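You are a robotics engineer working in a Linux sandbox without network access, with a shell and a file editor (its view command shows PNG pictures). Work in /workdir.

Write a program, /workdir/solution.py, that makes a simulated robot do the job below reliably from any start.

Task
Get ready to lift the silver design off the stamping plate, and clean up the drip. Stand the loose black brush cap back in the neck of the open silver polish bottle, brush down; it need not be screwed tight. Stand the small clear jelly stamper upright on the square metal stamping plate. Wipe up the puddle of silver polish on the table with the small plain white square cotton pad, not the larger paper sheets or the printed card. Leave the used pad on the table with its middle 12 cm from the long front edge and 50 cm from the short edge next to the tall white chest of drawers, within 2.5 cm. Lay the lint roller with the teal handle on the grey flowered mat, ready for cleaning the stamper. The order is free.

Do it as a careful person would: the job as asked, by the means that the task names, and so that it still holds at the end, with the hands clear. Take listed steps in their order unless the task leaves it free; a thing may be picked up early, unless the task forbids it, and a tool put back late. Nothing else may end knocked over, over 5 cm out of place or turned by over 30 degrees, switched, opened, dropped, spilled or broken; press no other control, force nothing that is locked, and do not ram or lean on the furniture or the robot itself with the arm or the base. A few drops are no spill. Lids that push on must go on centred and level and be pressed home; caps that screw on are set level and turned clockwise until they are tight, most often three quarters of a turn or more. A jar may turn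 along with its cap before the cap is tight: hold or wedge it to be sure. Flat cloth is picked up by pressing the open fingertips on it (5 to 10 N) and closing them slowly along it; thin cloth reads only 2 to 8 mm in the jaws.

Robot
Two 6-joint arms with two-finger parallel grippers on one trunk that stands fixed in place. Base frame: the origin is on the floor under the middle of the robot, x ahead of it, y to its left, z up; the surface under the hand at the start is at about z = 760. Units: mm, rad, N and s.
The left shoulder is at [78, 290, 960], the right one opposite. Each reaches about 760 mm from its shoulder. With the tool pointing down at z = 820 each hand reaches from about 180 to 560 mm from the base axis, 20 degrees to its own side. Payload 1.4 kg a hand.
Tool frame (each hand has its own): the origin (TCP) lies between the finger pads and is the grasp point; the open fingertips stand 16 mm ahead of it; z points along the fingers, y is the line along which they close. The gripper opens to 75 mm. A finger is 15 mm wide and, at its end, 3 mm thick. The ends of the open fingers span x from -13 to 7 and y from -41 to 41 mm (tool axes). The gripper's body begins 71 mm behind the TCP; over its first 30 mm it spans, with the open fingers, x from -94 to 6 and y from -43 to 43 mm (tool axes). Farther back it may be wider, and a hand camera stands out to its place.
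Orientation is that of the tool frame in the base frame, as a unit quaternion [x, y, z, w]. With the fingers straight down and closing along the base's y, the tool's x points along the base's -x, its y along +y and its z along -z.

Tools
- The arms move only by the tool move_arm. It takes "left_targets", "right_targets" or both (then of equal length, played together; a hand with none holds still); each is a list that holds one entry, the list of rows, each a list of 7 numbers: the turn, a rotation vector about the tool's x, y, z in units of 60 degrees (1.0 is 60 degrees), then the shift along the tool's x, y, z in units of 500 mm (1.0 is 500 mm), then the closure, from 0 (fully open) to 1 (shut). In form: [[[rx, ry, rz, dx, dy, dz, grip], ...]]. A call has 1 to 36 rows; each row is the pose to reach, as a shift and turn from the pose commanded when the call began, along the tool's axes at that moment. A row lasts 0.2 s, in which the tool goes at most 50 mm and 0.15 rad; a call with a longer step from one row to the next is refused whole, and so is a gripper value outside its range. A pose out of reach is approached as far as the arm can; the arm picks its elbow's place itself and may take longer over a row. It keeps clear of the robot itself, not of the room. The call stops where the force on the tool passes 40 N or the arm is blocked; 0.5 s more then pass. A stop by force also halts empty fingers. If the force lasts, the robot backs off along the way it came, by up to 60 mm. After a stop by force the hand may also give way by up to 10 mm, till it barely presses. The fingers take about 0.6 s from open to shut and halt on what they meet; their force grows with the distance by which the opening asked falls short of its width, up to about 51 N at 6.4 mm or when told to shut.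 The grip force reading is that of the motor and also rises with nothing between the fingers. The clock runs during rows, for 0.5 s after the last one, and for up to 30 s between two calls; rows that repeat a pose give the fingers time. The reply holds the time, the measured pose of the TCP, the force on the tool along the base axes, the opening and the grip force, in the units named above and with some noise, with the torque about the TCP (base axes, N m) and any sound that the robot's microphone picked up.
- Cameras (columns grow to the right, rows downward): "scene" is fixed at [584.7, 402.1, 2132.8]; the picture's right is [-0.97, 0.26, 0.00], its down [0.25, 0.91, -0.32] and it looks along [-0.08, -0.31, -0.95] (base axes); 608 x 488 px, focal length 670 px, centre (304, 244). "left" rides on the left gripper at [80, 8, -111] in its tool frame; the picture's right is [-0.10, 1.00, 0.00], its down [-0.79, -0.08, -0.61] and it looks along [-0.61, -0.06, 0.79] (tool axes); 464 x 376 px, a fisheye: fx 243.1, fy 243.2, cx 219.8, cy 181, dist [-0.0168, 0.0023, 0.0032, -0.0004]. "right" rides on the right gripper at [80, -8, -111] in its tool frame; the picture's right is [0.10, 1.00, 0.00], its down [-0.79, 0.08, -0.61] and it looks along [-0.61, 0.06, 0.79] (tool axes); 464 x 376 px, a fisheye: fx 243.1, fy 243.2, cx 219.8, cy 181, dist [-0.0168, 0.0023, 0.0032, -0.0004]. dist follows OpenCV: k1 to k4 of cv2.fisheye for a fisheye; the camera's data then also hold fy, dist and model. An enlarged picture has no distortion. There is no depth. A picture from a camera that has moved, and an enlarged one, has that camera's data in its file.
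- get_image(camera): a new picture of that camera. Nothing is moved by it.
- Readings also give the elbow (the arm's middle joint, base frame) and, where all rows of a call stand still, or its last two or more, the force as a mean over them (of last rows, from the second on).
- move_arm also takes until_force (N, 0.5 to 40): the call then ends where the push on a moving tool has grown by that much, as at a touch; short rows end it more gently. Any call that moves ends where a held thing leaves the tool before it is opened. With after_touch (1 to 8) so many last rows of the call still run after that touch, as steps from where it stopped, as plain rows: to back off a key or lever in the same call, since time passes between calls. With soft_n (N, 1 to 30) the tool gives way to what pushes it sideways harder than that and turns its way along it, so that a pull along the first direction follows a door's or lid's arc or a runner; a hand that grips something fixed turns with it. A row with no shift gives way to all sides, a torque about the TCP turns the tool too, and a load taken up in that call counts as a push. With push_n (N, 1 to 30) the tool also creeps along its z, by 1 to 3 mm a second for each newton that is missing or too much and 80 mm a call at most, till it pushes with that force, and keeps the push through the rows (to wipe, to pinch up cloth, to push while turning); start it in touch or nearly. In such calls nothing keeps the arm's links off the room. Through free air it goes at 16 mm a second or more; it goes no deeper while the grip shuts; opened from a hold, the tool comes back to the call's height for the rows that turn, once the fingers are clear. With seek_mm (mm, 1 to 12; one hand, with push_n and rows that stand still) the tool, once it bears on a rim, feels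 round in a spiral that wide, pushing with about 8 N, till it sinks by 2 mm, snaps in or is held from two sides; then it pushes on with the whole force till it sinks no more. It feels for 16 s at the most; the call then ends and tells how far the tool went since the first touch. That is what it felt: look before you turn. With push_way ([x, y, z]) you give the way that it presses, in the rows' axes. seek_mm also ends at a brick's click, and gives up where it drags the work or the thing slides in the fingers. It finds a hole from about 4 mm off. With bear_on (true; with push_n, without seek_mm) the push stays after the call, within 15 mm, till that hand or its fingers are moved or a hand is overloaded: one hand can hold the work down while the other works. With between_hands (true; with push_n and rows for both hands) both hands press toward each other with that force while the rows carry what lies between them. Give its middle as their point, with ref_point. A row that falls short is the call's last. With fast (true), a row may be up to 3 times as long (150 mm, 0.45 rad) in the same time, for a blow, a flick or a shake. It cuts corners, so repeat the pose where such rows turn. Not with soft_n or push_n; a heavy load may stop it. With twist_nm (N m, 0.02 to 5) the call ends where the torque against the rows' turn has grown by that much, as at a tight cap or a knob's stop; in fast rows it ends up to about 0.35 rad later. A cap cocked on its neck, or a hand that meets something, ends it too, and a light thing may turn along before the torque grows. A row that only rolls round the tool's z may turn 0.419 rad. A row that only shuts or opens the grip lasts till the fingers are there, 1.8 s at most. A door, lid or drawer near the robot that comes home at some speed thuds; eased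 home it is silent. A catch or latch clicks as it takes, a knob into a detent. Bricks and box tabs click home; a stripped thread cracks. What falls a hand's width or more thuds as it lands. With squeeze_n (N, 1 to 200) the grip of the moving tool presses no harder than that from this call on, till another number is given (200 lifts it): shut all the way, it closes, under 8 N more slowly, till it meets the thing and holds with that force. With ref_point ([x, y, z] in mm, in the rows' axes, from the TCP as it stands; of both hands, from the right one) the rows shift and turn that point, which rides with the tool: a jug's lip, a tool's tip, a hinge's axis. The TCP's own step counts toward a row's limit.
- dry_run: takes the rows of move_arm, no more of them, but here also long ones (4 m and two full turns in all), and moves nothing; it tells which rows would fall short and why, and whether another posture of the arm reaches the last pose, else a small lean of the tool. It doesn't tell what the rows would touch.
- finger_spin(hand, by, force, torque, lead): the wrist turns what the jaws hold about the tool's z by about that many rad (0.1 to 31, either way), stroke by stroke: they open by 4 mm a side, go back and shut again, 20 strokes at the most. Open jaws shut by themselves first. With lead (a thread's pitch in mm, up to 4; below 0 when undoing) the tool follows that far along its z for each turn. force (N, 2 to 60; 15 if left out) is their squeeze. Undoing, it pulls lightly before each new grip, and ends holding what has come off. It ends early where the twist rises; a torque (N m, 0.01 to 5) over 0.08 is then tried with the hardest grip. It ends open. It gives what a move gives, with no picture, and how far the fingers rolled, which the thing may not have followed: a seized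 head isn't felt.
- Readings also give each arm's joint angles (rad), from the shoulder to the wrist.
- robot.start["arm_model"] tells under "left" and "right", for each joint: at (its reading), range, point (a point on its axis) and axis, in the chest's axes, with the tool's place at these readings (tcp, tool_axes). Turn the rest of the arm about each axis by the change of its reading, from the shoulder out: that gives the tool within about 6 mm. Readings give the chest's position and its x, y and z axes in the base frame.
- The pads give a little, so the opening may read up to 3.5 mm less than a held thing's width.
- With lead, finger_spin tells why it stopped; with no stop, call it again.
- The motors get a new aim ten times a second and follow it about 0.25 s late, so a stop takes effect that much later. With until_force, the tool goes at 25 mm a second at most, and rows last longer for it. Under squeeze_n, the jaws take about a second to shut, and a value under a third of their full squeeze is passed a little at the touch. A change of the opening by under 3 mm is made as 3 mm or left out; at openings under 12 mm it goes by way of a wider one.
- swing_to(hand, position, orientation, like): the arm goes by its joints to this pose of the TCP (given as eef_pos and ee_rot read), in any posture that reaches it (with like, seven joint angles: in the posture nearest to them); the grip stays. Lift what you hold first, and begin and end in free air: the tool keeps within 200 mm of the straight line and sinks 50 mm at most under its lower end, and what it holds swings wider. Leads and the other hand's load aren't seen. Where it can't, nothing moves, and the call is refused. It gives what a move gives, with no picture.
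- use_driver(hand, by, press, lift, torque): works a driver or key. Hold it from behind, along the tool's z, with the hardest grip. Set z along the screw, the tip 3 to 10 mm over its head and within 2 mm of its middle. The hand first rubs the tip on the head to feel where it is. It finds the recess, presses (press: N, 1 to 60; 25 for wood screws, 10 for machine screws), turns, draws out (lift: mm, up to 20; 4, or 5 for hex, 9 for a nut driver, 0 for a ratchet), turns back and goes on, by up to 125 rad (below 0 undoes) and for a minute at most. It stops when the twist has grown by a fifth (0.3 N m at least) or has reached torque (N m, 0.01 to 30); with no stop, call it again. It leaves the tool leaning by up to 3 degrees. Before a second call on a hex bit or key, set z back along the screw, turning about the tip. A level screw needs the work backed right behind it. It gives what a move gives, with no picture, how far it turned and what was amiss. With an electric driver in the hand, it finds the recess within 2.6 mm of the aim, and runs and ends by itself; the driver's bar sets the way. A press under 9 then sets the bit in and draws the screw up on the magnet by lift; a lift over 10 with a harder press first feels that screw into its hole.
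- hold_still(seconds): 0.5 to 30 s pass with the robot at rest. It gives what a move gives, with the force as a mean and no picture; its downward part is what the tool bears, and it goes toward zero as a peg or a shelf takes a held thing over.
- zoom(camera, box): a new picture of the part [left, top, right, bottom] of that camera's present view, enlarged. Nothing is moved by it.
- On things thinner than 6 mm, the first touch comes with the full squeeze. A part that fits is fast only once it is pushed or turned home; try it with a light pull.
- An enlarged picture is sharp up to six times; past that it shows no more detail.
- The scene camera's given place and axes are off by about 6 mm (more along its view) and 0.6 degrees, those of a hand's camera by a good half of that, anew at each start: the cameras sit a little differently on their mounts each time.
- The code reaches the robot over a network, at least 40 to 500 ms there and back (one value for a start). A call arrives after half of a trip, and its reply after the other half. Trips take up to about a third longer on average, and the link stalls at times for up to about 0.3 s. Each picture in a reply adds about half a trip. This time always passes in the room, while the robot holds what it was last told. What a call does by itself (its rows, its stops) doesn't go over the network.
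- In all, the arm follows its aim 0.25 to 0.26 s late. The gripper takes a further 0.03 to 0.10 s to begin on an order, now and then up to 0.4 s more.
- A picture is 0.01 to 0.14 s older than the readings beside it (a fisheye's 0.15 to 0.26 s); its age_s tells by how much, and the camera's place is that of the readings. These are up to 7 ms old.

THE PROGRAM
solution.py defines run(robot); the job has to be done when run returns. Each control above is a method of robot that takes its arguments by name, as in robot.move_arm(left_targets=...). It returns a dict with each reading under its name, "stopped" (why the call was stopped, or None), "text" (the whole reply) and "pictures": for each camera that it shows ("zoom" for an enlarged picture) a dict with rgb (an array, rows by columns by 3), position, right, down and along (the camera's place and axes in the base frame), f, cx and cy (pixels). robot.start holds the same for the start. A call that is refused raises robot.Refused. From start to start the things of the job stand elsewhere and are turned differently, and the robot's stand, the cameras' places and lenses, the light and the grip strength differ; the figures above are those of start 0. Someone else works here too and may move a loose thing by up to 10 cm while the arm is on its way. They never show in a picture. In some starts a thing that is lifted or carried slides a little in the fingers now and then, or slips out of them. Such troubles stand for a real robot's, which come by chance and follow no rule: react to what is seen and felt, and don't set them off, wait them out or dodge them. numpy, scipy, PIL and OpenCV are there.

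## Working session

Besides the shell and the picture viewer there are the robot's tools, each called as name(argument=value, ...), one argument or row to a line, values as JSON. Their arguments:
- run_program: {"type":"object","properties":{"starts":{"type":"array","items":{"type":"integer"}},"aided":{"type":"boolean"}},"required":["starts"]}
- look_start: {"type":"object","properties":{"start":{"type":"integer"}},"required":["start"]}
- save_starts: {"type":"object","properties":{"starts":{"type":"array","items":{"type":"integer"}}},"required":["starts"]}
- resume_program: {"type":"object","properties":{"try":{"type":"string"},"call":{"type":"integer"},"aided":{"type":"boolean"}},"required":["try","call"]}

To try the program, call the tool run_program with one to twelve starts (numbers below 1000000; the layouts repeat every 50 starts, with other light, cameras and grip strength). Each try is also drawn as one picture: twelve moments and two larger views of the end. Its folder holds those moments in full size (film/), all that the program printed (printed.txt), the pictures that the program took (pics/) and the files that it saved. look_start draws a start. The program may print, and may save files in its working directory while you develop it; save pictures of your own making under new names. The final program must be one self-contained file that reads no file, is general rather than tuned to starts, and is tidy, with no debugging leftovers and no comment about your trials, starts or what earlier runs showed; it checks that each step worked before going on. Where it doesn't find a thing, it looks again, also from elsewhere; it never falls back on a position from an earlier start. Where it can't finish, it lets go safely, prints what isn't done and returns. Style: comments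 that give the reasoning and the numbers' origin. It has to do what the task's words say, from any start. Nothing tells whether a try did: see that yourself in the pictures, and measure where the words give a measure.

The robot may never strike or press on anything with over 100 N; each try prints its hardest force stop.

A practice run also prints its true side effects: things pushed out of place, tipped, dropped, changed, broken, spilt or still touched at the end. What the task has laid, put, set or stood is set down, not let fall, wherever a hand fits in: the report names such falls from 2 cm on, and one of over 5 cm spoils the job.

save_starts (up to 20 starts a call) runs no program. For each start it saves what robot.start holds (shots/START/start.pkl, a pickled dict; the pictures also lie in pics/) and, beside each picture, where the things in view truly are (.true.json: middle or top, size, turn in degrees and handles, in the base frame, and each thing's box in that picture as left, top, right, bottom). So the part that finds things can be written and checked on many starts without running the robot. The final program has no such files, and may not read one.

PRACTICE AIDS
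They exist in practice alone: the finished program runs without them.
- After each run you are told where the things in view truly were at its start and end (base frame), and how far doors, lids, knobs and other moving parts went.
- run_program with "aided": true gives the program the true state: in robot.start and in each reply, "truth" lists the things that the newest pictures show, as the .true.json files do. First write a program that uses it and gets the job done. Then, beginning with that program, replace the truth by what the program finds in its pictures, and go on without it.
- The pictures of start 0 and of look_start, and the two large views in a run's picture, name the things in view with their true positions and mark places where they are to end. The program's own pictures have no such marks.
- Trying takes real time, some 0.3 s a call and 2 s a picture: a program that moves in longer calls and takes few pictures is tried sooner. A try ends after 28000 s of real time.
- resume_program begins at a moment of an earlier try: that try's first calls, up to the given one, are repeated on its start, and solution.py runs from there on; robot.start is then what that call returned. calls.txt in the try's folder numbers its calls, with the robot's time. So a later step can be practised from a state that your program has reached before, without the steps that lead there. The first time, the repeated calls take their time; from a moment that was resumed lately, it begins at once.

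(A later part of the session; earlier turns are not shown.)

```bash
cd /workdir; cat > t4.py <<'E'
import dev,numpy as np
np.set_printoptions(precision=3,suppress=True,linewidth=200)
C=dev.calls('009_start4')
for n in list(range(40,97))+list(range(99,200)):
    name,kw,r=C[n]
    if name=='move_arm' and 'right_targets' in kw:
        rows=np.array(kw['right_targets'][0]);t=r['text'].split('\n')
        print(n,len(rows),np.round(rows[-1,:3]*60,1),np.round(rows[-1,3:6]*500,1),r['right_eef_pos'],r['right_joint angles'],r['stopped'],[x for x in t if 'short' in x or 'reach' in x or 'note' in x])
print(C[139][2]['text'])
E
python t4.py
```

```text
40 33 [-32.  -25.1 -91.4] [271.3 555.5 190.2] [559.5, -44.3, 818.9] [0.463, 0.859, 0.0, 1.335, 0.312, 1.543, 0.037] None []
43 1 [-0.3  0.1 -0.1] [ 0.2  3.6 -2.7] [557.8, -42.3, 818.9] [0.468, 0.857, 0.0, 1.335, 0.314, 1.545, 0.038] None []
46 1 [-0.3 -0.1 -0.1] [-0.4  3.5 -2.5] [553.9, -41.4, 816.5] [0.469, 0.855, 0.0, 1.347, 0.312, 1.539, 0.038] None []
49 1 [ 0.  -0.7 -0. ] [-5.   1.3 -2.9] [553.3, -40.7, 819.6] [0.471, 0.848, 0.0, 1.347, 0.318, 1.539, 0.04] None []
52 1 [ 0.1 -0.5 -0. ] [-3.   0.  -0.4] [554.8, -39.8, 821.2] [0.471, 0.846, 0.0, 1.347, 0.312, 1.539, 0.04] None []
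56 4 [ 0.1 -0.  -0. ] [12.7 -1.9 36.5] [566.1, -33.5, 796.9] [0.473, 0.929, 0.0, 1.306, 0.257, 1.541, 0.04] None []
59 2 [0.2 0.9 0. ] [ 9.1 -1.2  9.6] [566.8, -33.9, 785.2] [0.473, 0.958, 0.0, 1.297, 0.244, 1.543, 0.04] None []
62 1 [0.1 0.4 0. ] [ 2.2 -0.5 -0.2] [566.6, -33.4, 783.6] [0.473, 0.963, 0.0, 1.29, 0.25, 1.543, 0.04] None []
65 1 [0.  0.1 0. ] [ 0.9 -0.4 -1.6] [566.5, -33.6, 783.6] [0.473, 0.963, 0.0, 1.292, 0.25, 1.543, 0.04] None []
68 1 [0.  0.  0.1] [ 0.4 -0.5 -1.7] [563.9, -35.0, 780.5] [0.473, 0.962, 0.0, 1.302, 0.246, 1.543, 0.04] None []
71 1 [-0.  -0.4  0. ] [-3.7 -0.3 -2.5] [564.4, -37.0, 780.8] [0.469, 0.962, 0.0, 1.302, 0.25, 1.543, 0.038] None []
74 1 [-0.  -0.5  0. ] [-4.2 -0.3 -2.3] [563.8, -36.2, 780.8] [0.471, 0.962, 0.0, 1.302, 0.251, 1.543, 0.04] None []
77 1 [-0.  -0.6  0. ] [ 0.5 -0.6  4.4] [567.0, -33.9, 782.3] [0.473, 0.962, 0.0, 1.304, 0.232, 1.545, 0.04] None []
80 1 [0.  0.6 0.1] [ 5.3 -0.8  3.5] [567.6, -35.0, 781.6] [0.469, 0.962, 0.0, 1.307, 0.225, 1.543, 0.042] None []
83 1 [ 0.   0.7 -0. ] [ 4.9 -0.8  3. ] [566.7, -36.4, 779.3] [0.469, 0.962, 0.0, 1.314, 0.22, 1.543, 0.038] None []
86 1 [0.  0.5 0.1] [ 2.2 -0.4  2.3] [566.4, -37.3, 777.9] [0.466, 0.967, 0.0, 1.309, 0.229, 1.539, 0.038] None []
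89 1 [ 0.1  0.1 -0. ] [1.  0.6 1.6] [565.3, -37.1, 775.2] [0.468, 0.972, 0.0, 1.309, 0.227, 1.543, 0.038] None []
92 1 [-0.  -0.2 -0. ] [-1.5  1.1 -0.3] [566.4, -36.2, 775.4] [0.469, 0.974, 0.0, 1.302, 0.23, 1.543, 0.038] None []
95 1 [-0.  -0.1 -0. ] [-0.1  1.  -0.6] [566.0, -35.3, 775.6] [0.471, 0.974, 0.0, 1.302, 0.23, 1.543, 0.038] None []
99 3 [0. 0. 0.] [0. 0. 0.] [565.8, -35.5, 775.1] [0.471, 0.976, 0.0, 1.302, 0.23, 1.545, 0.042] None []
101 10 [-0.2 -0.2 -0.2] [-41.3   4.1 -96.1] [543.2, -48.3, 860.5] [0.469, 0.754, 0.0, 1.34, 0.436, 1.543, 0.042] None []
103 28 [  11.7   64.9 -106.3] [ 51.9 -87.6 -39.2] [525.1, -152.1, 871.4] [0.628, 0.96, 0.0, 1.211, 1.023, 2.414, -1.546] None []
106 1 [-0.3  0.2 -0.3] [ 2.2 -6.4  0.4] [529.8, -150.0, 875.2] [0.625, 0.976, 0.0, 1.164, 1.052, 2.416, -1.546] None []
109 1 [-0.4  0.2 -0.6] [-0.9 -0.7  3.3] [531.3, -149.2, 871.5] [0.625, 0.997, 0.0, 1.14, 1.066, 2.416, -1.548] None []
112 1 [0.1 0.2 0. ] [1.7 0.9 0.7] [531.7, -149.6, 871.7] [0.625, 0.997, 0.0, 1.141, 1.065, 2.417, -1.55] None []
115 1 [0.1 0.2 0. ] [1.5 0.8 0.1] [532.1, -151.4, 871.0] [0.621, 0.997, 0.0, 1.143, 1.061, 2.417, -1.555] None []
118 1 [0.2 0.2 0.2] [ 1.   0.2 -1.7] [531.5, -152.3, 869.4] [0.621, 0.997, 0.0, 1.154, 1.052, 2.424, -1.553] None []
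121 1 [ 0.3 -0.3  0.2] [ 1.3 -0.5 -3. ] [531.7, -152.1, 868.6] [0.621, 0.991, 0.0, 1.168, 1.035, 2.424, -1.564] None []
129 1 [-0.1 -0.3  0.5] [-3.9 -0.8  1.2] [532.4, -154.3, 869.0] [0.616, 0.99, 0.0, 1.169, 1.035, 2.424, -1.564] None ['right hand out of reach, approached as far as the arm can: row 1 (row 1: the arm would meet the other arm; short by 4.0 mm and 0.017 rad)']
132 1 [ 0.3 -0.3  0.1] [-6.9 -2.  -1.5] [532.4, -154.5, 869.1] [0.616, 0.99, 0.0, 1.169, 1.035, 2.424, -1.566] None ['right hand out of reach, approached as far as the arm can: row 1 (row 1: the arm would meet the other arm; short by 8.0 mm and 0.0 rad)']
135 1 [ 0.3 -0.3  0.1] [-7.1 -2.1 -1.6] [532.3, -154.7, 869.2] [0.616, 0.99, 0.0, 1.169, 1.035, 2.424, -1.566] None ['right hand out of reach, approached as far as the arm can: row 1 (row 1: the arm would meet the other arm; short by 7.0 mm and 0.0 rad)']
139 2 [ 0.3 -0.3  0.1] [-11.9  -2.2   2.4] [532.3, -154.6, 869.3] [0.616, 0.988, 0.0, 1.171, 1.035, 2.424, -1.566] None ['right hand out of reach, approached as far as the arm can: row 1 (row 1: the arm would meet the other arm; short by 6.0 mm and 0.0 rad)']
142 2 [ 0.5 -0.3  0.1] [-12.3  -2.9   2.5] [531.6, -155.4, 869.3] [0.616, 0.988, 0.0, 1.169, 1.04, 2.424, -1.56] None ['right hand out of reach, approached as far as the arm can: row 1 (row 1: the arm would meet the other arm; short by 6.0 mm and 0.0 rad)']
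145 2 [ 0.5 -0.3  0.1] [-12.5  -2.6   2.6] [531.7, -155.6, 869.4] [0.614, 0.988, 0.0, 1.169, 1.04, 2.424, -1.56] None ['right hand out of reach, approached as far as the arm can: row 1 (row 1: the arm would meet the other arm; short by 6.0 mm and 0.0 rad)']
149 2 [ 0.5 -0.3  0. ] [-17.2  -1.9   6.8] [531.7, -155.7, 869.5] [0.614, 0.988, 0.0, 1.169, 1.04, 2.424, -1.56] None ['right hand out of reach, approached as far as the arm can: row 1 (row 1: the arm would meet the other arm; short by 9.0 mm and 0.0 rad)']
152 2 [ 0.5 -0.3  0. ] [-17.4  -1.2   6.9] [531.8, -155.8, 869.6] [0.614, 0.988, 0.0, 1.169, 1.04, 2.424, -1.56] None ['right hand out of reach, approached as far as the arm can: row 1 (row 1: the arm would meet the other arm; short by 10.0 mm and 0.0 rad)']
155 2 [ 0.6 -0.4  0. ] [-17.4  -0.4   7. ] [531.8, -155.9, 869.7] [0.614, 0.988, 0.0, 1.169, 1.042, 2.424, -1.56] None ['right hand out of reach, approached as far as the arm can: row 1 (row 1: the arm would meet the other arm; short by 9.0 mm and 0.0 rad)']
159 4 [ 0.5 -0.4 -0. ] [-23.2   2.   12.7] [532.4, -155.7, 869.7] [0.614, 0.988, 0.0, 1.171, 1.035, 2.424, -1.559] None ['right hand out of reach, approached as far as the arm can: row 2 (row 2: the arm would meet the other arm; short by 7.0 mm and 0.0 rad)']
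162 4 [ 0.4 -0.4 -0.2] [-22.7   3.9  12.6] [532.3, -155.8, 869.6] [0.614, 0.988, 0.0, 1.171, 1.035, 2.424, -1.559] None ['right hand out of reach, approached as far as the arm can: row 1 (row 1: the arm would meet the other arm; short by 6.0 mm and 0.0 rad)']
165 4 [ 0.4 -0.3 -0.2] [-22.2   5.1  12.6] [532.2, -155.9, 869.5] [0.614, 0.988, 0.0, 1.171, 1.035, 2.424, -1.559] None ['right hand out of reach, approached as far as the arm can: row 1 (row 1: the arm would meet the other arm; short by 7.0 mm and 0.0 rad)']
169 4 [ 0.4 -0.3 -0.2] [-26.9   9.3  18.2] [532.0, -156.0, 869.2] [0.614, 0.988, 0.0, 1.173, 1.035, 2.424, -1.559] None ['right hand out of reach, approached as far as the arm can: row 1 (row 1: the arm would meet the other arm; short by 8.0 mm and 0.0 rad)']
172 4 [ 0.4 -0.4 -0.2] [-25.9  11.3  17.9] [532.0, -156.1, 869.1] [0.614, 0.988, 0.0, 1.173, 1.035, 2.424, -1.559] None ['right hand out of reach, approached as far as the arm can: row 1 (row 1: the arm would meet the other arm; short by 8.0 mm and 0.0 rad)']
175 4 [ 0.4 -0.4 -0.2] [-24.7  13.4  17.6] [531.9, -156.2, 869.0] [0.614, 0.988, 0.0, 1.173, 1.035, 2.424, -1.559] None ['right hand out of reach, approached as far as the arm can: row 1 (row 1: the arm would meet the other arm; short by 9.0 mm and 0.0 rad)']
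179 4 [ 0.5 -0.4 -0.2] [-27.1  19.1  21.7] [532.2, -157.2, 868.0] [0.613, 0.983, 0.0, 1.189, 1.014, 2.424, -1.559] stopped in row 1 (right hand): the force on the tool changed by as much as was asked (forearm on the other arm); the commanded pose now lies on the row's line, as far along as the tool got []
182 4 [ 0.1 -0.3 -0.7] [-33.9  -4.5  19.8] [535.8, -153.0, 851.0] [0.614, 1.021, 0.0, 1.183, 0.963, 2.424, -1.557] None ['right hand out of reach, approached as far as the arm can: row 4 (row 4: the arm would meet the other arm; short by 9.0 mm and 0.0 rad)']
185 2 [-0.6 -0.2 -1.7] [-20.9   1.9   9.2] [535.8, -153.0, 850.9] [0.614, 1.021, 0.0, 1.183, 0.963, 2.424, -1.557] None ['right hand out of reach, approached as far as the arm can: row 1 (row 1: the arm would meet the other arm; short by 12.0 mm and 0.017 rad)']
189 4 [-0.6 -0.1 -1.7] [-25.8   2.2  13.9] [535.7, -153.0, 850.5] [0.614, 1.021, 0.0, 1.183, 0.963, 2.424, -1.557] None ['right hand out of reach, approached as far as the arm can: row 1 (row 1: the arm would meet the other arm; short by 8.0 mm and 0.0 rad)']
192 4 [-0.6 -0.1 -1.6] [-25.3   3.1  13.8] [535.6, -153.3, 849.9] [0.614, 1.023, 0.0, 1.183, 0.962, 2.424, -1.557] None ['right hand out of reach, approached as far as the arm can: row 1 (row 1: the arm would meet the other arm; short by 6.0 mm and 0.0 rad)']
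195 4 [-0.5 -0.1 -1.6] [-24.6   3.8  13.4] [535.6, -153.3, 849.7] [0.614, 1.025, 0.0, 1.183, 0.962, 2.424, -1.557] None ['right hand out of reach, approached as far as the arm can: row 1 (row 1: the arm would meet the other arm; short by 7.0 mm and 0.0 rad)']
time: 252.2
left_eef_pos: [392.7, 121.4, 913.3]
left_ee_rot: [0.213, 0.974, -0.026, 0.069]
left_contact_force: [-2.5, 4.2, -1.2]
left_torque: [-0.18, 0.09, 0.12]
left_width: 74.8
left_grip_force: 0.1
left_joint angles: [0.482, 0.459, 0.0, 1.508, 1.028, 1.559, 0.051]
left_elbow: [180.9, 237.0, 1196.9]
right_eef_pos: [532.3, -154.6, 869.3]
right_ee_rot: [0.812, -0.411, 0.357, 0.21]
right_contact_force: [2.6, 2.3, -1.4]
right_torque: [0.03, 0.02, 0.02]
right_width: 14.8
right_grip_force: 16.2
right_joint angles: [0.616, 0.988, 0.0, 1.171, 1.035, 2.424, -1.566]
right_elbow: [256.0, -160.9, 1104.9]
right hand out of reach, approached as far as the arm can: row 1 (row 1: the arm would meet the other arm; short by 6.0 mm and 0.0 rad)
right joints allow a turn about the tool's z of: [0.0, -0.349]
chest position: [-0.1, -0.1, 959.9]
chest axes: [[1.0, 0.0, 0.0], [0.0, 1.0, 0.0], [0.0, 0.0, 1.0]]
```

```bash
cd /workdir; python -c "
from tools import *
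import numpy as np
ims=[np.array(Image.open(f'runs/009_start4/pics/{n:03d}_zoom.png').convert('RGB')) for n in (2,5,55,98,100,102,124,128,188)]
save('v/a.png',grid(ims,3))"
```

```text
Traceback (most recent call last):
  File "<string>", line 4, in <module>
    ims=[np.array(Image.open(f'runs/009_start4/pics/{n:03d}_zoom.png').convert('RGB')) for n in (2,5,55,98,100,102,124,128,188)]
                  ~~~~~~~~~~^^^^^^^^^^^^^^^^^^^^^^^^^^^^^^^^^^^^^^^^^^
FileNotFoundError: [Errno 2] No such file or directory: 'runs/009_start4/pics/005_zoom.png'
```

View /workdir/v/a.png

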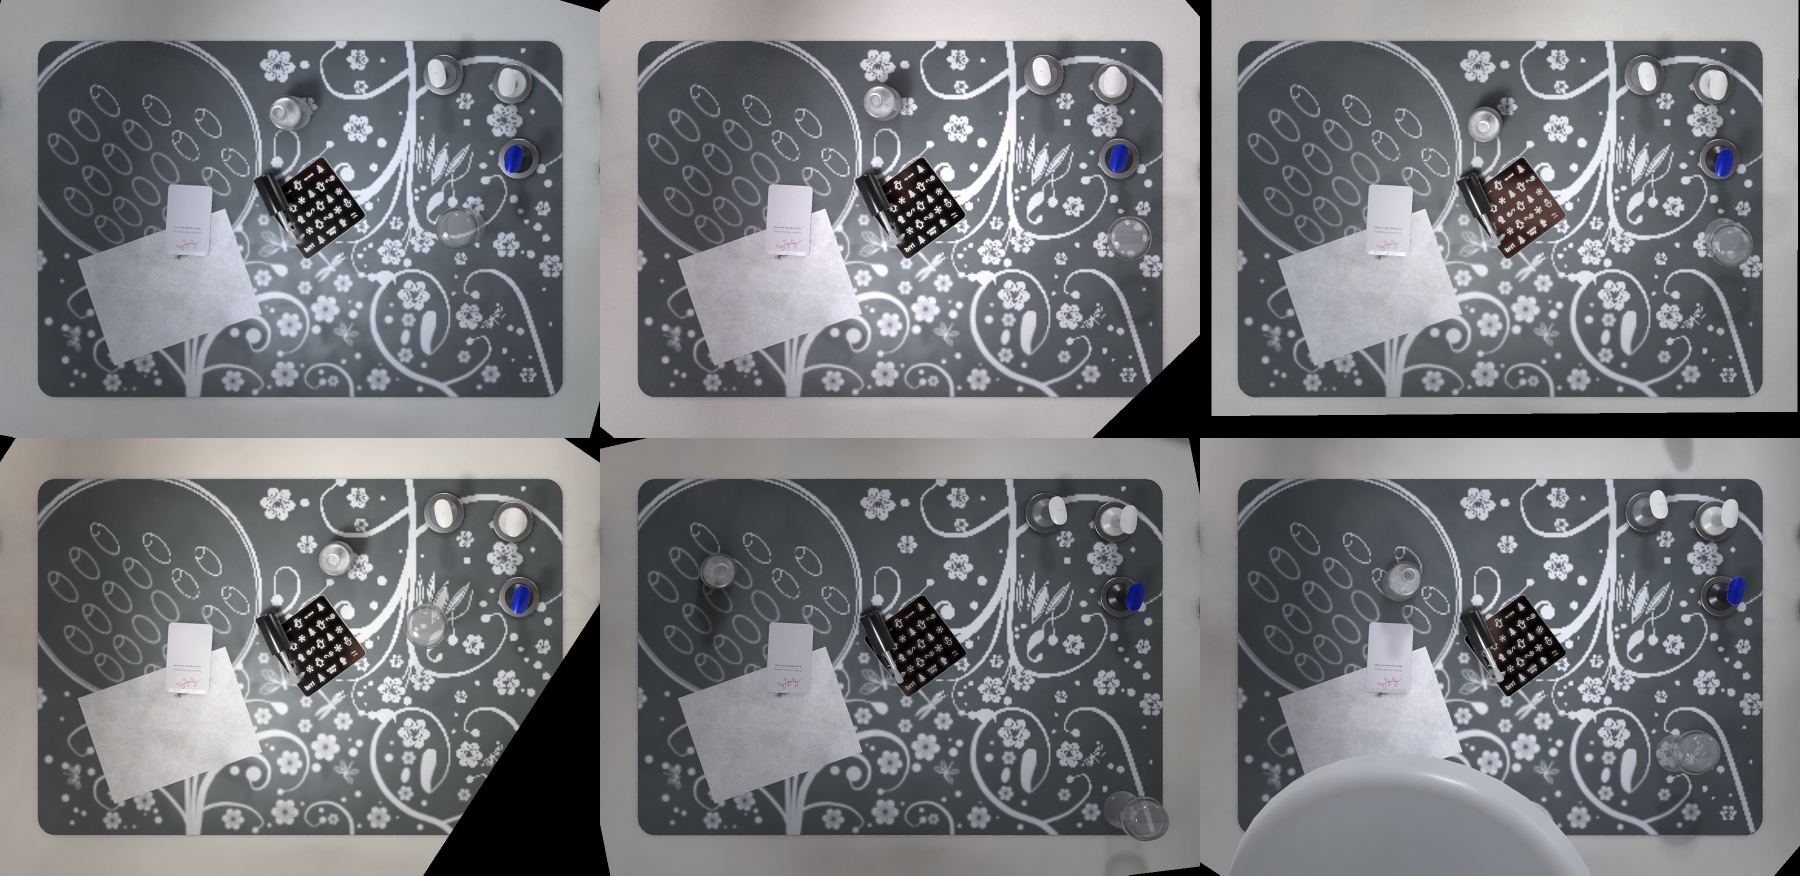

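```bash
cd /workdir; ls runs/009_start4/pics | grep png | tr '\n' ' '
```

```text
000_left.png 000_right.png 000_scene.png 002_zoom.png 006_zoom.png 009_scene.png 010_zoom.png 011_zoom.png 012_zoom.png 013_zoom.png 014_zoom.png 015_zoom.png 019_left.png 023_left.png 027_left.png 031_left.png 037_right.png 041_right.png 045_right.png 049_right.png 055_right.png 058_right.png 062_right.png 066_right.png 069_right.png 070_zoom.png 074_right.png 077_right.png 081_right.png 084_right.png 088_right.png 091_right.png 095_right.png 098_right.png 101_right.png 105_right.png 108_right.png 112_right.png 115_right.png 118_right.png 119_zoom.png 122_zoom.png 124_zoom.png 128_right.png 131_right.png 134_right.png 138_right.png 141_right.png 144_right.png 148_right.png 149_zoom.png 152_left.png 153_zoom.png 157_right.png 160_right.png 163_right.png 164_zoom.png 168_right.png 171_right.png 174_right.png 175_zoom.png 178_right.png 182_right.png 185_right.png 186_zoom.png 189_right.png 193_right.png 196_right.png 197_zoom.png 200_right.png 203_right.png 207_right.png 208_zoom.png 211_right.png 214_right.png 217_right.png 218_zoom.png 222_right.png 225_right.png 228_right.png 229_zoom.png 230_zoom.png 232_zoom.png 235_zoom.png 238_zoom.png 
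```

```bash
cd /workdir; python - <<'E'
s=open('dev.py').read()
a=s.index('def reply(');b=s.index('class End')
s=s[:a]+'''_idx={}
def index(run,C):
    if run not in _idx:
        fs=sorted((f for f in os.listdir(f'/workdir/runs/{run}/pics') if f.endswith('.png') and f[0].isdigit()),key=lambda f:int(f.split('_')[0]))
        nums=sorted({int(f.split('_')[0]) for f in fs})
        ns=[n for n,c in enumerate(C) if c[2]['pictures']]
        _idx[run]=dict(zip(ns,nums))
    return _idx[run]
def reply(run,n,C=None):
    C=C or calls(run);r=dict(C[n][2]);i=index(run,C)
    r['pictures']={k:dict(v,rgb=np.array(Image.open(f'/workdir/runs/{run}/pics/{i[n]:03d}_{k}.png').convert('RGB'))) for k,v in r['pictures'].items()};return r
def rgb(run,n,C=None): return list(reply(run,n,C)['pictures'].values())[0]['rgb']
'''+s[b:]
open('dev.py','w').write(s)
E
python -c "
from tools import *
import dev
C=dev.calls('009_start4')
ims=[dev.rgb('009_start4',n,C) for n in (2,5,55,98,100,102,124,128,188)]
save('v/a.png',grid(ims,3))"
```

```text
(no output)
```

View /workdir/v/a.png

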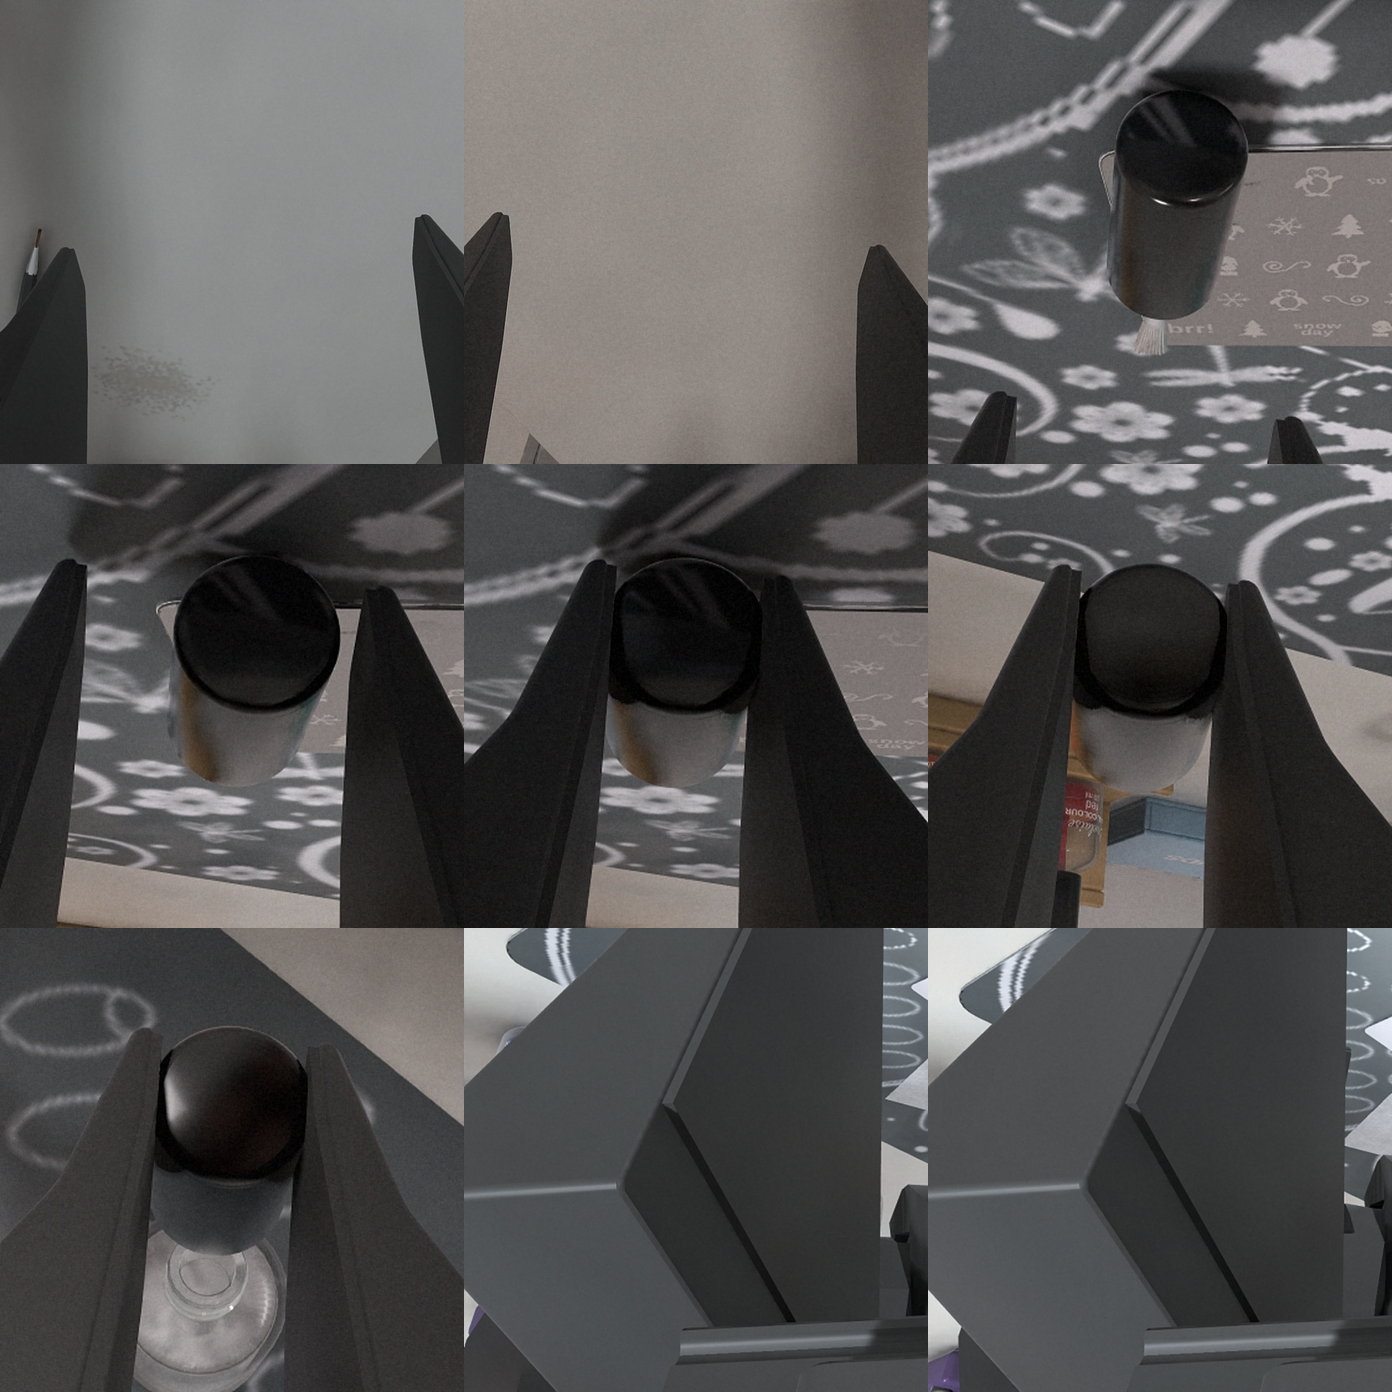

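```bash
cd /workdir; cat > exp2.py <<'E'
from exp1 import *
import pickle
def run(robot):
    robot=dev.Rec(robot)
    arms,sc,mat,T,m,W=setup(robot)
    a=arms['right'];calib(a,mat)
    rng=np.random.default_rng(1);log=[]
    for q0 in (np.array([0.47,0.76,1.38,0.40,1.543,0.04]),np.array([0.625,0.90,1.17,1.05,2.41,-1.55])):
        a.swing([q0]);d=np.zeros(6);vel=np.zeros(6)
        q0=a.inverse(*a.aim)[0]
        for k in range(130):
            flip=rng.random(6)<.2
            vel=np.where(flip|(vel==0),rng.choice([-1,1],6),np.sign(vel))*rng.uniform(.001,.008,6)
            vel=np.where(np.abs(d+vel)>.04,-vel,vel)*(rng.random(6)<.85)
            d=d+vel
            a.play([a.forward(q0+d)]);r1=a.inverse(*a.reading())[0];t=a.reply['text']
            a.reply=robot.hold_still(seconds=.5);r2=a.inverse(*a.reading())[0];qc=np.full(6,np.nan)
            if k<60:
                v=mat.locate(a.picture(),12)
                if v is not None:
                    R=v.R@(a.mount[1]@spin(a.errors[9:12])).T;qc=a.inverse(v.C-R@a.mount[0]-a.errors[6:9],R)[0]
            log.append((q0+d,r1,r2,qc,'short' in t))
    pickle.dump(log,open('log.pkl','wb'))
E
echo "import sys; sys.path.insert(0,'/workdir')
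from exp2 import run" > solution.py
```

```text
(no output)
```

run_program(
  starts=[4,1],
  aided=true,
)

```text
start 4: the program ran to its end; ended at 908 s after 667 calls; force stops 0; side effects: none; picture: runs/010_start4/film.png
truly, at the start (base frame, mm): polish brush cap middle [591.0, -15.0, 770.0], turned 32.0 degrees; silver stamping polish middle [530.0, -147.0, 785.0], turned -17.0 degrees; jelly stamper middle [720.0, 177.0, 784.0], turned 75.0 degrees; penguin stamping plate middle [589.0, 12.0, 762.0], turned 126.0 degrees; cotton pad middle [350.0, -150.0, 761.0], its own corners [[319.0, -127.0, 761.0], [327.0, -181.0, 761.0], [381.0, -173.0, 761.0], [373.0, -119.0, 761.0]], 100% lying open; table front strip top [305.0, 0.0, 760.0], turned -90.0 degrees; lint roller middle [358.0, 186.0, 783.0], turned 73.0 degrees; flowered work mat middle [598.0, 0.0, 761.0], turned -90.0 degrees; sticky roll middle [373.0, 236.0, 783.0], turned to -0.0 degrees (shut 0.0, open 360.0); practice nail on the grey stand middle [483.0, 115.0, 778.0], turned -78.0 degrees; practice nail on the white stand middle [490.0, 170.0, 778.0], turned -95.0 degrees; polish brush cap middle [505.0, -255.0, 798.0], turned -115.0 degrees; blue stamping polish middle [505.0, -255.0, 783.0], turned -115.0 degrees; practice nail on the pink stand middle [500.0, 255.0, 777.0], turned -86.0 degrees; polish brush cap middle [515.0, -315.0, 798.0], turned -101.0 degrees; practice nail on the black stand middle [550.0, 175.0, 778.0], turned -104.0 degrees
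truly, at the end (base frame, mm): polish brush cap middle [591.0, -15.0, 770.0], turned 32.0 degrees; silver stamping polish middle [530.0, -147.0, 785.0], turned -17.0 degrees; jelly stamper middle [720.0, 177.0, 784.0], turned 75.0 degrees; penguin stamping plate middle [589.0, 12.0, 762.0], turned 126.0 degrees; cotton pad middle [350.0, -150.0, 761.0], its own corners [[319.0, -127.0, 761.0], [327.0, -181.0, 761.0], [381.0, -173.0, 761.0], [373.0, -119.0, 761.0]], 100% lying open; table front strip top [305.0, 0.0, 760.0], turned -90.0 degrees; lint roller middle [358.0, 186.0, 783.0], turned 73.0 degrees; flowered work mat middle [598.0, 0.0, 761.0], turned -90.0 degrees; polish brush cap middle [505.0, -255.0, 798.0], turned -115.0 degrees; polish brush cap middle [575.0, -260.0, 798.0], turned -87.0 degrees; scraper card middle [599.0, -89.0, 762.0], turned -93.0 degrees; blue stamping polish middle [505.0, -255.0, 783.0], turned -115.0 degrees; black stamping polish middle [575.0, -260.0, 783.0], turned -87.0 degrees; paper towel middle [652.0, -104.0, 762.0], its own corners [[590.0, -60.0, 762.0], [631.0, -178.0, 762.0], [715.0, -148.0, 762.0], [674.0, -31.0, 762.0]], 100% lying open; polish brush cap middle [515.0, -315.0, 798.0], turned -101.0 degrees; dispenser lid middle [688.0, -275.0, 858.0], turned to 0.0 degrees (shut 0.0, open 125.0)
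truly, parts that move: sticky roll turns from 0 (shut) to 360 (open) degrees: -0 at the start, -0 to -0 on the way, -0 at the end; dispenser lid turns from 0 (shut) to 125 (open) degrees: 0 at the start, 0 to 0 on the way, 0 at the end
mat [-7.7  0.   0. ] 0.1340586264328608
 calib right True [-4.6  9.3  0.2]
 calib right True [ 0.6 -9.4 -0.3]
 calib right True [-7.4  3.3 -2.8]
 calib right True [0.6 1.4 3.2]

start 1: the program ran to its end; ended at 619 s after 670 calls; force stops 0; side effects: none; picture: runs/010_start1/film.png
truly, at the start (base frame, mm): polish brush cap middle [591.0, 35.0, 770.0], turned 32.0 degrees; silver stamping polish middle [506.0, 38.0, 785.0], turned 76.0 degrees; jelly stamper middle [612.0, 233.0, 784.0], turned 47.0 degrees; penguin stamping plate middle [589.0, 62.0, 762.0], turned 126.0 degrees; cotton pad middle [350.0, -100.0, 761.0], its own corners [[319.0, -77.0, 761.0], [327.0, -131.0, 761.0], [381.0, -123.0, 761.0], [373.0, -69.0, 761.0]], 100% lying open; table front strip top [305.0, 50.0, 760.0], turned -90.0 degrees; lint roller middle [381.0, 378.0, 783.0], turned -129.0 degrees; flowered work mat middle [598.0, 50.0, 761.0], turned -90.0 degrees; practice nail on the grey stand middle [483.0, 165.0, 778.0], turned -78.0 degrees; sticky roll middle [349.0, 338.0, 783.0], turned to -0.0 degrees (shut 0.0, open 360.0); practice nail on the white stand middle [490.0, 220.0, 778.0], turned -95.0 degrees; polish brush cap middle [505.0, -205.0, 798.0], turned -115.0 degrees; blue stamping polish middle [505.0, -205.0, 783.0], turned -115.0 degrees; practice nail on the pink stand middle [500.0, 305.0, 777.0], turned -86.0 degrees; practice nail on the black stand middle [550.0, 225.0, 778.0], turned -104.0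 degrees; polish brush cap middle [515.0, -265.0, 798.0], turned -101.0 degrees
truly, at the end (base frame, mm): polish brush cap middle [591.0, 35.0, 770.0], turned 32.0 degrees; silver stamping polish middle [506.0, 38.0, 785.0], turned 76.0 degrees; jelly stamper middle [612.0, 233.0, 784.0], turned 47.0 degrees; penguin stamping plate middle [589.0, 62.0, 762.0], turned 126.0 degrees; cotton pad middle [350.0, -100.0, 761.0], its own corners [[319.0, -77.0, 761.0], [327.0, -131.0, 761.0], [381.0, -123.0, 761.0], [373.0, -69.0, 761.0]], 100% lying open; table front strip top [305.0, 50.0, 760.0], turned -90.0 degrees; lint roller middle [381.0, 378.0, 783.0], turned -129.0 degrees; flowered work mat middle [598.0, 50.0, 761.0], turned -90.0 degrees; polish brush cap middle [505.0, -205.0, 798.0], turned -115.0 degrees; polish brush cap middle [575.0, -210.0, 798.0], turned -87.0 degrees; blue stamping polish middle [505.0, -205.0, 783.0], turned -115.0 degrees; polish brush cap middle [515.0, -265.0, 798.0], turned -101.0 degrees; black stamping polish middle [575.0, -210.0, 783.0], turned -87.0 degrees; polish brush cap middle [585.0, -270.0, 798.0], turned -73.0 degrees; dispenser lid middle [688.0, -225.0, 858.0], turned to 0.0 degrees (shut 0.0, open 125.0); white stamping polish middle [515.0, -265.0, 783.0], turned -101.0 degrees
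truly, parts that move: sticky roll turns from 0 (shut) to 360 (open) degrees: -0 at the start, -0 to -0 on the way, -0 at the end; jelly stamper head slides from 0 (shut) to 4 (open) mm: -0 at the start, -0 to -0 on the way, -0 at the end; dispenser lid turns from 0 (shut) to 125 (open) degrees: 0 at the start, 0 to 0 on the way, 0 at the end
mat [0.9 3.7 0. ] 0.03881784995323836
 calib right True [-0.4 -5.  -5. ]
 calib right True [ 0.5  7.2 -1. ]
 calib right True [ 3.9 -1.7 -1.1]
 calib right True [-1.2  0.1 -1.7]
```

```bash
cd /workdir; cat >> tools.py <<'E'

def plot(series,w=600,h=200,title=''):
    """series: list of y arrays or (x,y)"""
    im=np.full((h,w,3),255,np.uint8);S=[(np.arange(len(s)),np.array(s,float)) if not isinstance(s,tuple) else s for s in series]
    xs=np.concatenate([s[0] for s in S]);ys=np.concatenate([s[1] for s in S]);x0,x1,y0,y1=np.nanmin(xs),np.nanmax(xs),np.nanmin(ys),np.nanmax(ys)
    for (x,y),c in zip(S,[(0,0,0),(255,0,0),(0,160,0),(0,0,255),(255,128,0),(160,0,160)]):
        k=np.isfinite(y);P=np.stack([5+(x[k]-x0)/(x1-x0+1e-9)*(w-10),h-5-(y[k]-y0)/(y1-y0+1e-9)*(h-20)],1)
        cv2.polylines(im,[np.int32(P*16)],False,c,1,cv2.LINE_AA,4)
    cv2.putText(im,f'{title} y {y0:.3g}..{y1:.3g}',(3,11),0,.4,(0,0,0),1);cv2.rectangle(im,(0,0),(w-1,h-1),(180,180,180));return im
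E
cat > t5.py <<'E'
from tools import *
ims=[]
for j in range(6):
  for s in (4,1):
    L=pickle.load(open(f'runs/010_start{s}/log.pkl','rb'));A,R1,R2,QC,sh=map(np.array,zip(*L))
    if j==0: print(sh.sum())
    for sl in (slice(0,130),):
        a=A[sl,j]-A[sl,j].mean();off=A[sl,j].mean();qc=QC[sl,j]-np.nanmean(QC[sl,j]-R2[sl,j])
        ims.append(plot([1000*a,1000*(R1[sl,j]-off),1000*(R2[sl,j]-off),1000*(qc-off)],900,200,f's{s} j{j}'))
save('v/a.png',grid(ims,2))
E
python t5.py
```

```text
0
0
```

View /workdir/v/a.png

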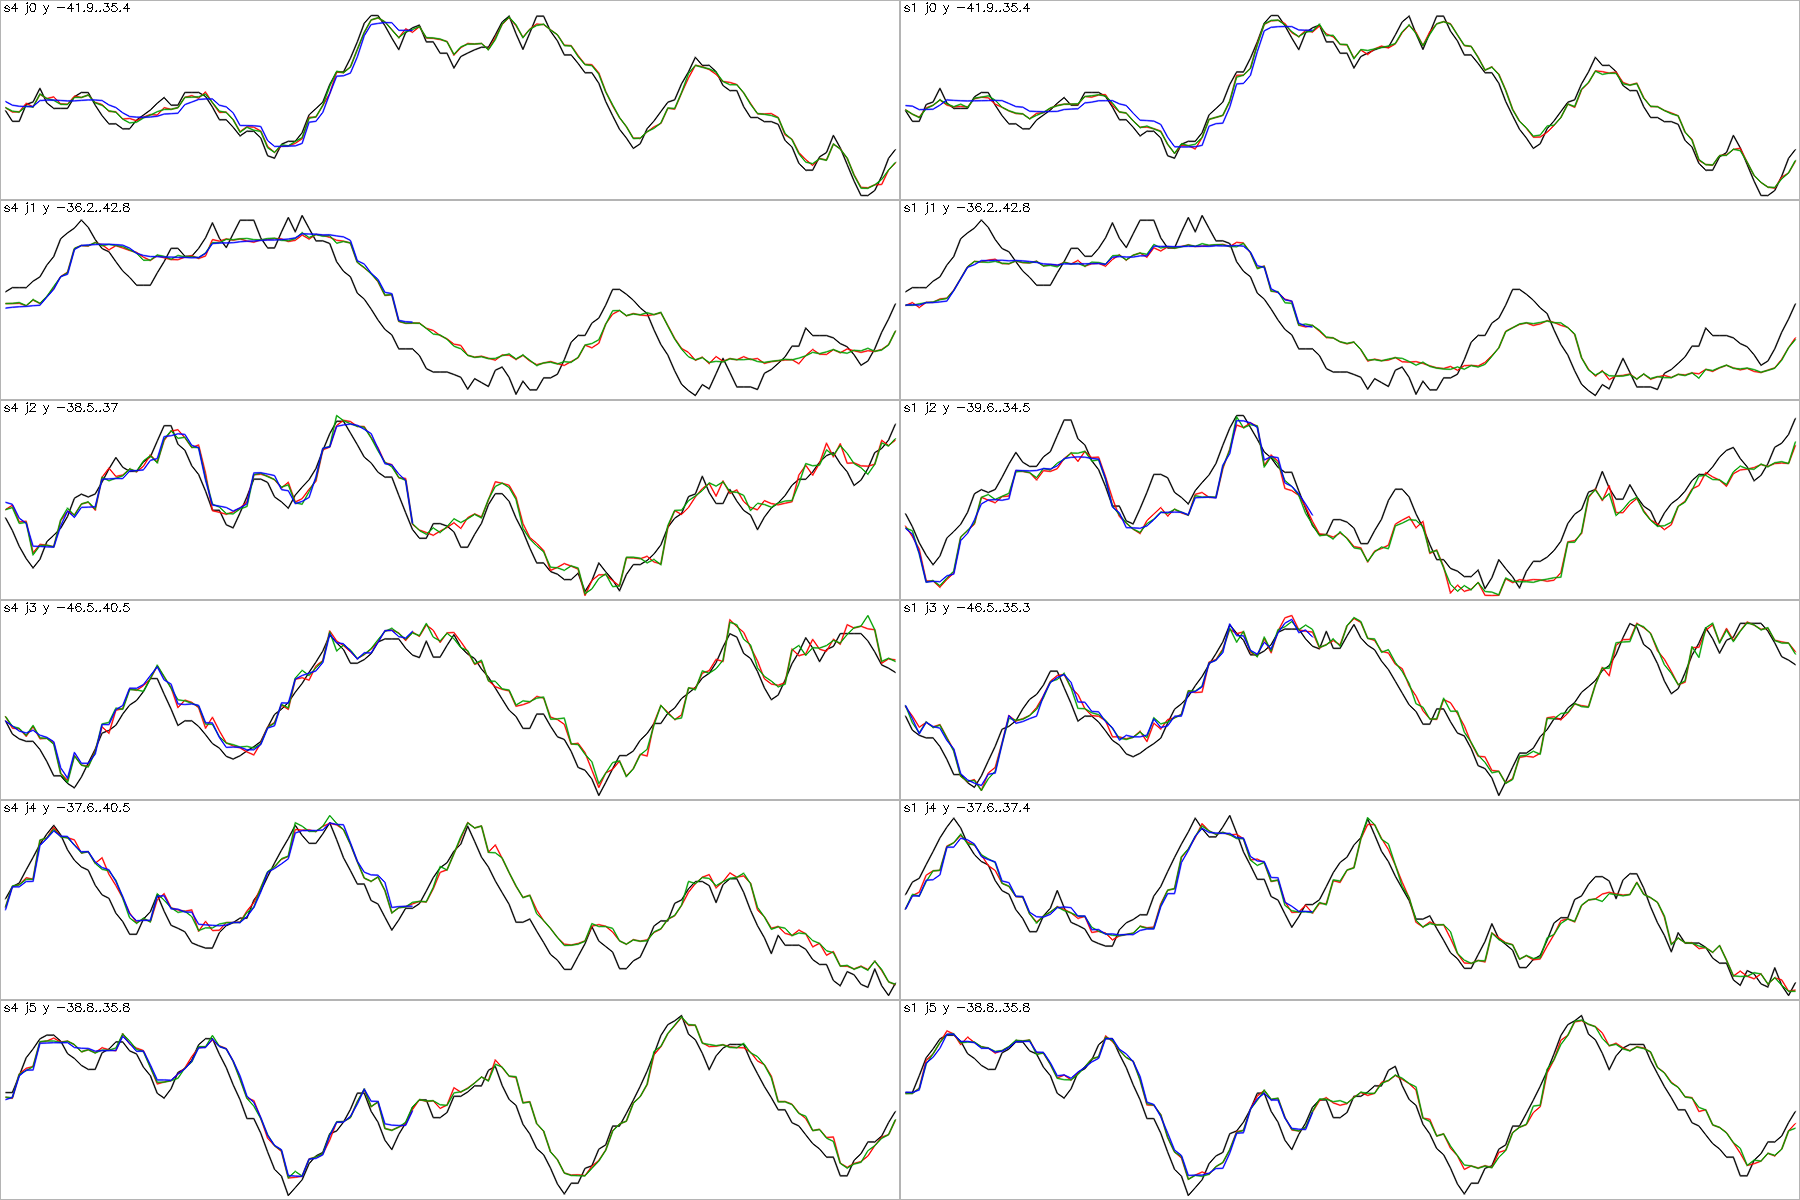

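```bash
cd /workdir; cat > t5.py <<'E'
from tools import *
from scipy.optimize import least_squares
np.set_printoptions(precision=2,suppress=True,linewidth=170)
def play(a,w,c,k,x0):
    x=x0;o=[]
    for v in a:
        x=np.clip(x,v+c-w,v+c+w);o.append(x+k*(v+c-x))
    return np.array(o)
for s in (4,1):
    L=pickle.load(open(f'runs/010_start{s}/log.pkl','rb'));A,R1,R2,QC,sh=(1000*np.array(x) for x in zip(*L))
    for sl in (slice(0,60),slice(130,190)):
      for j in range(6):
        out=[]
        for Y in (R2,QC):
            a=A[sl,j];y=Y[sl,j];k=np.isfinite(y)
            f=least_squares(lambda v:(play(a,v[0],v[1],v[2],y[k][0])-y)[k],[5,np.nanmean(y-a),.1]);out.append((f.x,f.fun.std()))
        print(s,sl.start,j,'read',out[0][0],'%.2f'%out[0][1],'cam',out[1][0],'%.2f'%out[1][1],'r2-r1 %.2f'%(R2-R1)[sl,j].std(),'cam-r2 %.2f'%np.nanstd((QC-R2)[sl,j]))
E
python t5.py
```

```text
4 0 0 read [4.83 0.56 0.41] 1.18 cam [ 5.34 27.23  0.01] 1.30 r2-r1 0.70 cam-r2 2.09
4 0 1 read [11.47  1.53 -0.04] 2.10 cam [11.46 11.87 -0.09] 2.02 r2-r1 0.63 cam-r2 1.05
4 0 2 read [ 4.65  2.28 -0.08] 3.58 cam [  4.99 -14.99  -0.13] 3.46 r2-r1 1.31 cam-r2 1.55
4 0 3 read [3.98 4.27 0.31] 3.81 cam [  3.9  -14.8    0.26] 3.77 r2-r1 1.54 cam-r2 1.46
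4 0 4 read [5.85 3.69 0.12] 2.70 cam [ 6.   68.78 -0.06] 2.59 r2-r1 1.37 cam-r2 1.49
4 0 5 read [5.32 3.02 0.23] 2.05 cam [ 5.97 10.15  0.2 ] 1.99 r2-r1 0.81 cam-r2 0.94
4 130 0 read [ 7.7  -2.41  0.45] 1.15 cam [ 7.24 25.15  0.07] 1.35 r2-r1 0.40 cam-r2 2.19
4 130 1 read [11.97  0.68 -0.04] 3.80 cam [ 11.7  -11.62  -0.08] 3.27 r2-r1 1.27 cam-r2 1.39
4 130 2 read [ 5.42 -5.09  0.75] 5.98 cam [ 5.86 49.68  0.77] 5.21 r2-r1 2.40 cam-r2 2.44
4 130 3 read [5.85 9.17 0.44] 5.48 cam [  5.85 -61.28   0.46] 4.39 r2-r1 2.77 cam-r2 2.36
4 130 4 read [ 8.   -2.22 -0.1 ] 2.15 cam [ 8.34 61.04 -0.09] 2.04 r2-r1 0.80 cam-r2 0.66
4 130 5 read [ 4.93 -0.17  0.39] 3.00 cam [ 4.85 14.7   0.26] 2.78 r2-r1 1.50 cam-r2 1.40
1 0 0 read [6.14 0.62 0.47] 1.32 cam [ 5.79  6.82 -0.06] 1.33 r2-r1 0.49 cam-r2 2.49
1 0 1 read [12.66 -2.23  0.03] 2.15 cam [12.34  7.17 -0.03] 1.94 r2-r1 0.68 cam-r2 0.73
1 0 2 read [ 3.98 -5.99  0.05] 4.30 cam [  4.72 -13.6    0.1 ] 4.41 r2-r1 1.33 cam-r2 1.46
1 0 3 read [5.79 1.47 0.32] 4.04 cam [ 7.37 43.94  0.39] 3.78 r2-r1 1.66 cam-r2 1.50
1 0 4 read [ 7.14 -1.29  0.08] 2.08 cam [ 6.97 44.77 -0.06] 2.24 r2-r1 1.02 cam-r2 1.17
1 0 5 read [5.58 2.75 0.18] 1.81 cam [ 6.47 67.06  0.19] 1.82 r2-r1 0.59 cam-r2 0.90
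1 130 0 read [7.47 0.36 0.42] 0.86 cam [ 7.24 -0.3   0.  ] 0.84 r2-r1 0.56 cam-r2 2.38
1 130 1 read [13.98  1.86  0.05] 2.30 cam [13.57  6.88 -0.01] 1.87 r2-r1 1.53 cam-r2 1.44
1 130 2 read [ 5.86 -4.82  0.77] 5.44 cam [  4.77 -19.1    0.72] 5.02 r2-r1 2.93 cam-r2 2.62
1 130 3 read [ 3.47 -3.    0.09] 4.64 cam [ 3.7  27.69  0.03] 3.94 r2-r1 2.96 cam-r2 2.48
1 130 4 read [ 7.46 -0.76  0.02] 1.93 cam [ 7.56 47.25  0.02] 1.95 r2-r1 0.78 cam-r2 0.86
1 130 5 read [5.71 0.88 0.31] 3.04 cam [ 5.49 53.51  0.15] 2.72 r2-r1 2.06 cam-r2 1.55
```

```bash
cd /workdir; cat > exp2.py <<'E'
from exp1 import *
import pickle
def run(robot):
    a=Arm(robot,'right');l=Arm(robot,'left')
    l.swing([l.inverse(np.array([130,490,1010.]),leaning(1.22,0.))[0]])
    log=[]
    def rec():
        log.append((a.reply['time'],a.inverse(*a.aim)[0],a.inverse(*a.reading())[0],a.reading()[0],a.joints()))
    for q0 in (np.array([0.47,0.76,1.38,0.40,1.543,0.04]),np.array([0.625,0.90,1.17,1.05,2.41,-1.55])):
        a.swing([q0]);rec()
        for k in range(25): a.reply=robot.hold_still(seconds=.5);rec()
        for k in range(25): a.play([a.aim]);rec()
        for d in ([0,0,-4],[0,0,-4],[0,0,-4],[3,0,0],[-3,0,0],[0,3,0]):
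            a.play([(a.aim[0]+d,a.aim[1])]);rec()
            for k in range(7): a.reply=robot.hold_still(seconds=.5);rec()
    pickle.dump(log,open('log.pkl','wb'))
E
cat > t5.py <<'E'
from tools import *
import sys
L=pickle.load(open(f'runs/{sys.argv[1]}/log.pkl','rb'));t,A,Q,P,J=map(np.array,zip(*L));ims=[];n=len(t)//2
for j in range(6):
    for sl in (slice(0,n),slice(n,None)): ims.append(plot([1000*(X[sl,j]-A[sl,j][0]) for X in (A,Q,J)],900,140,f'j{j}'))
for j in range(3):
    for sl in (slice(0,n),slice(n,None)): ims.append(plot([P[sl,j]-P[sl,j][0]],900,140,'xyz'[j]))
save('v/a.png',grid(ims,2));print(np.diff(t)[:40].round(2))
E
```

```text
(no output)
```

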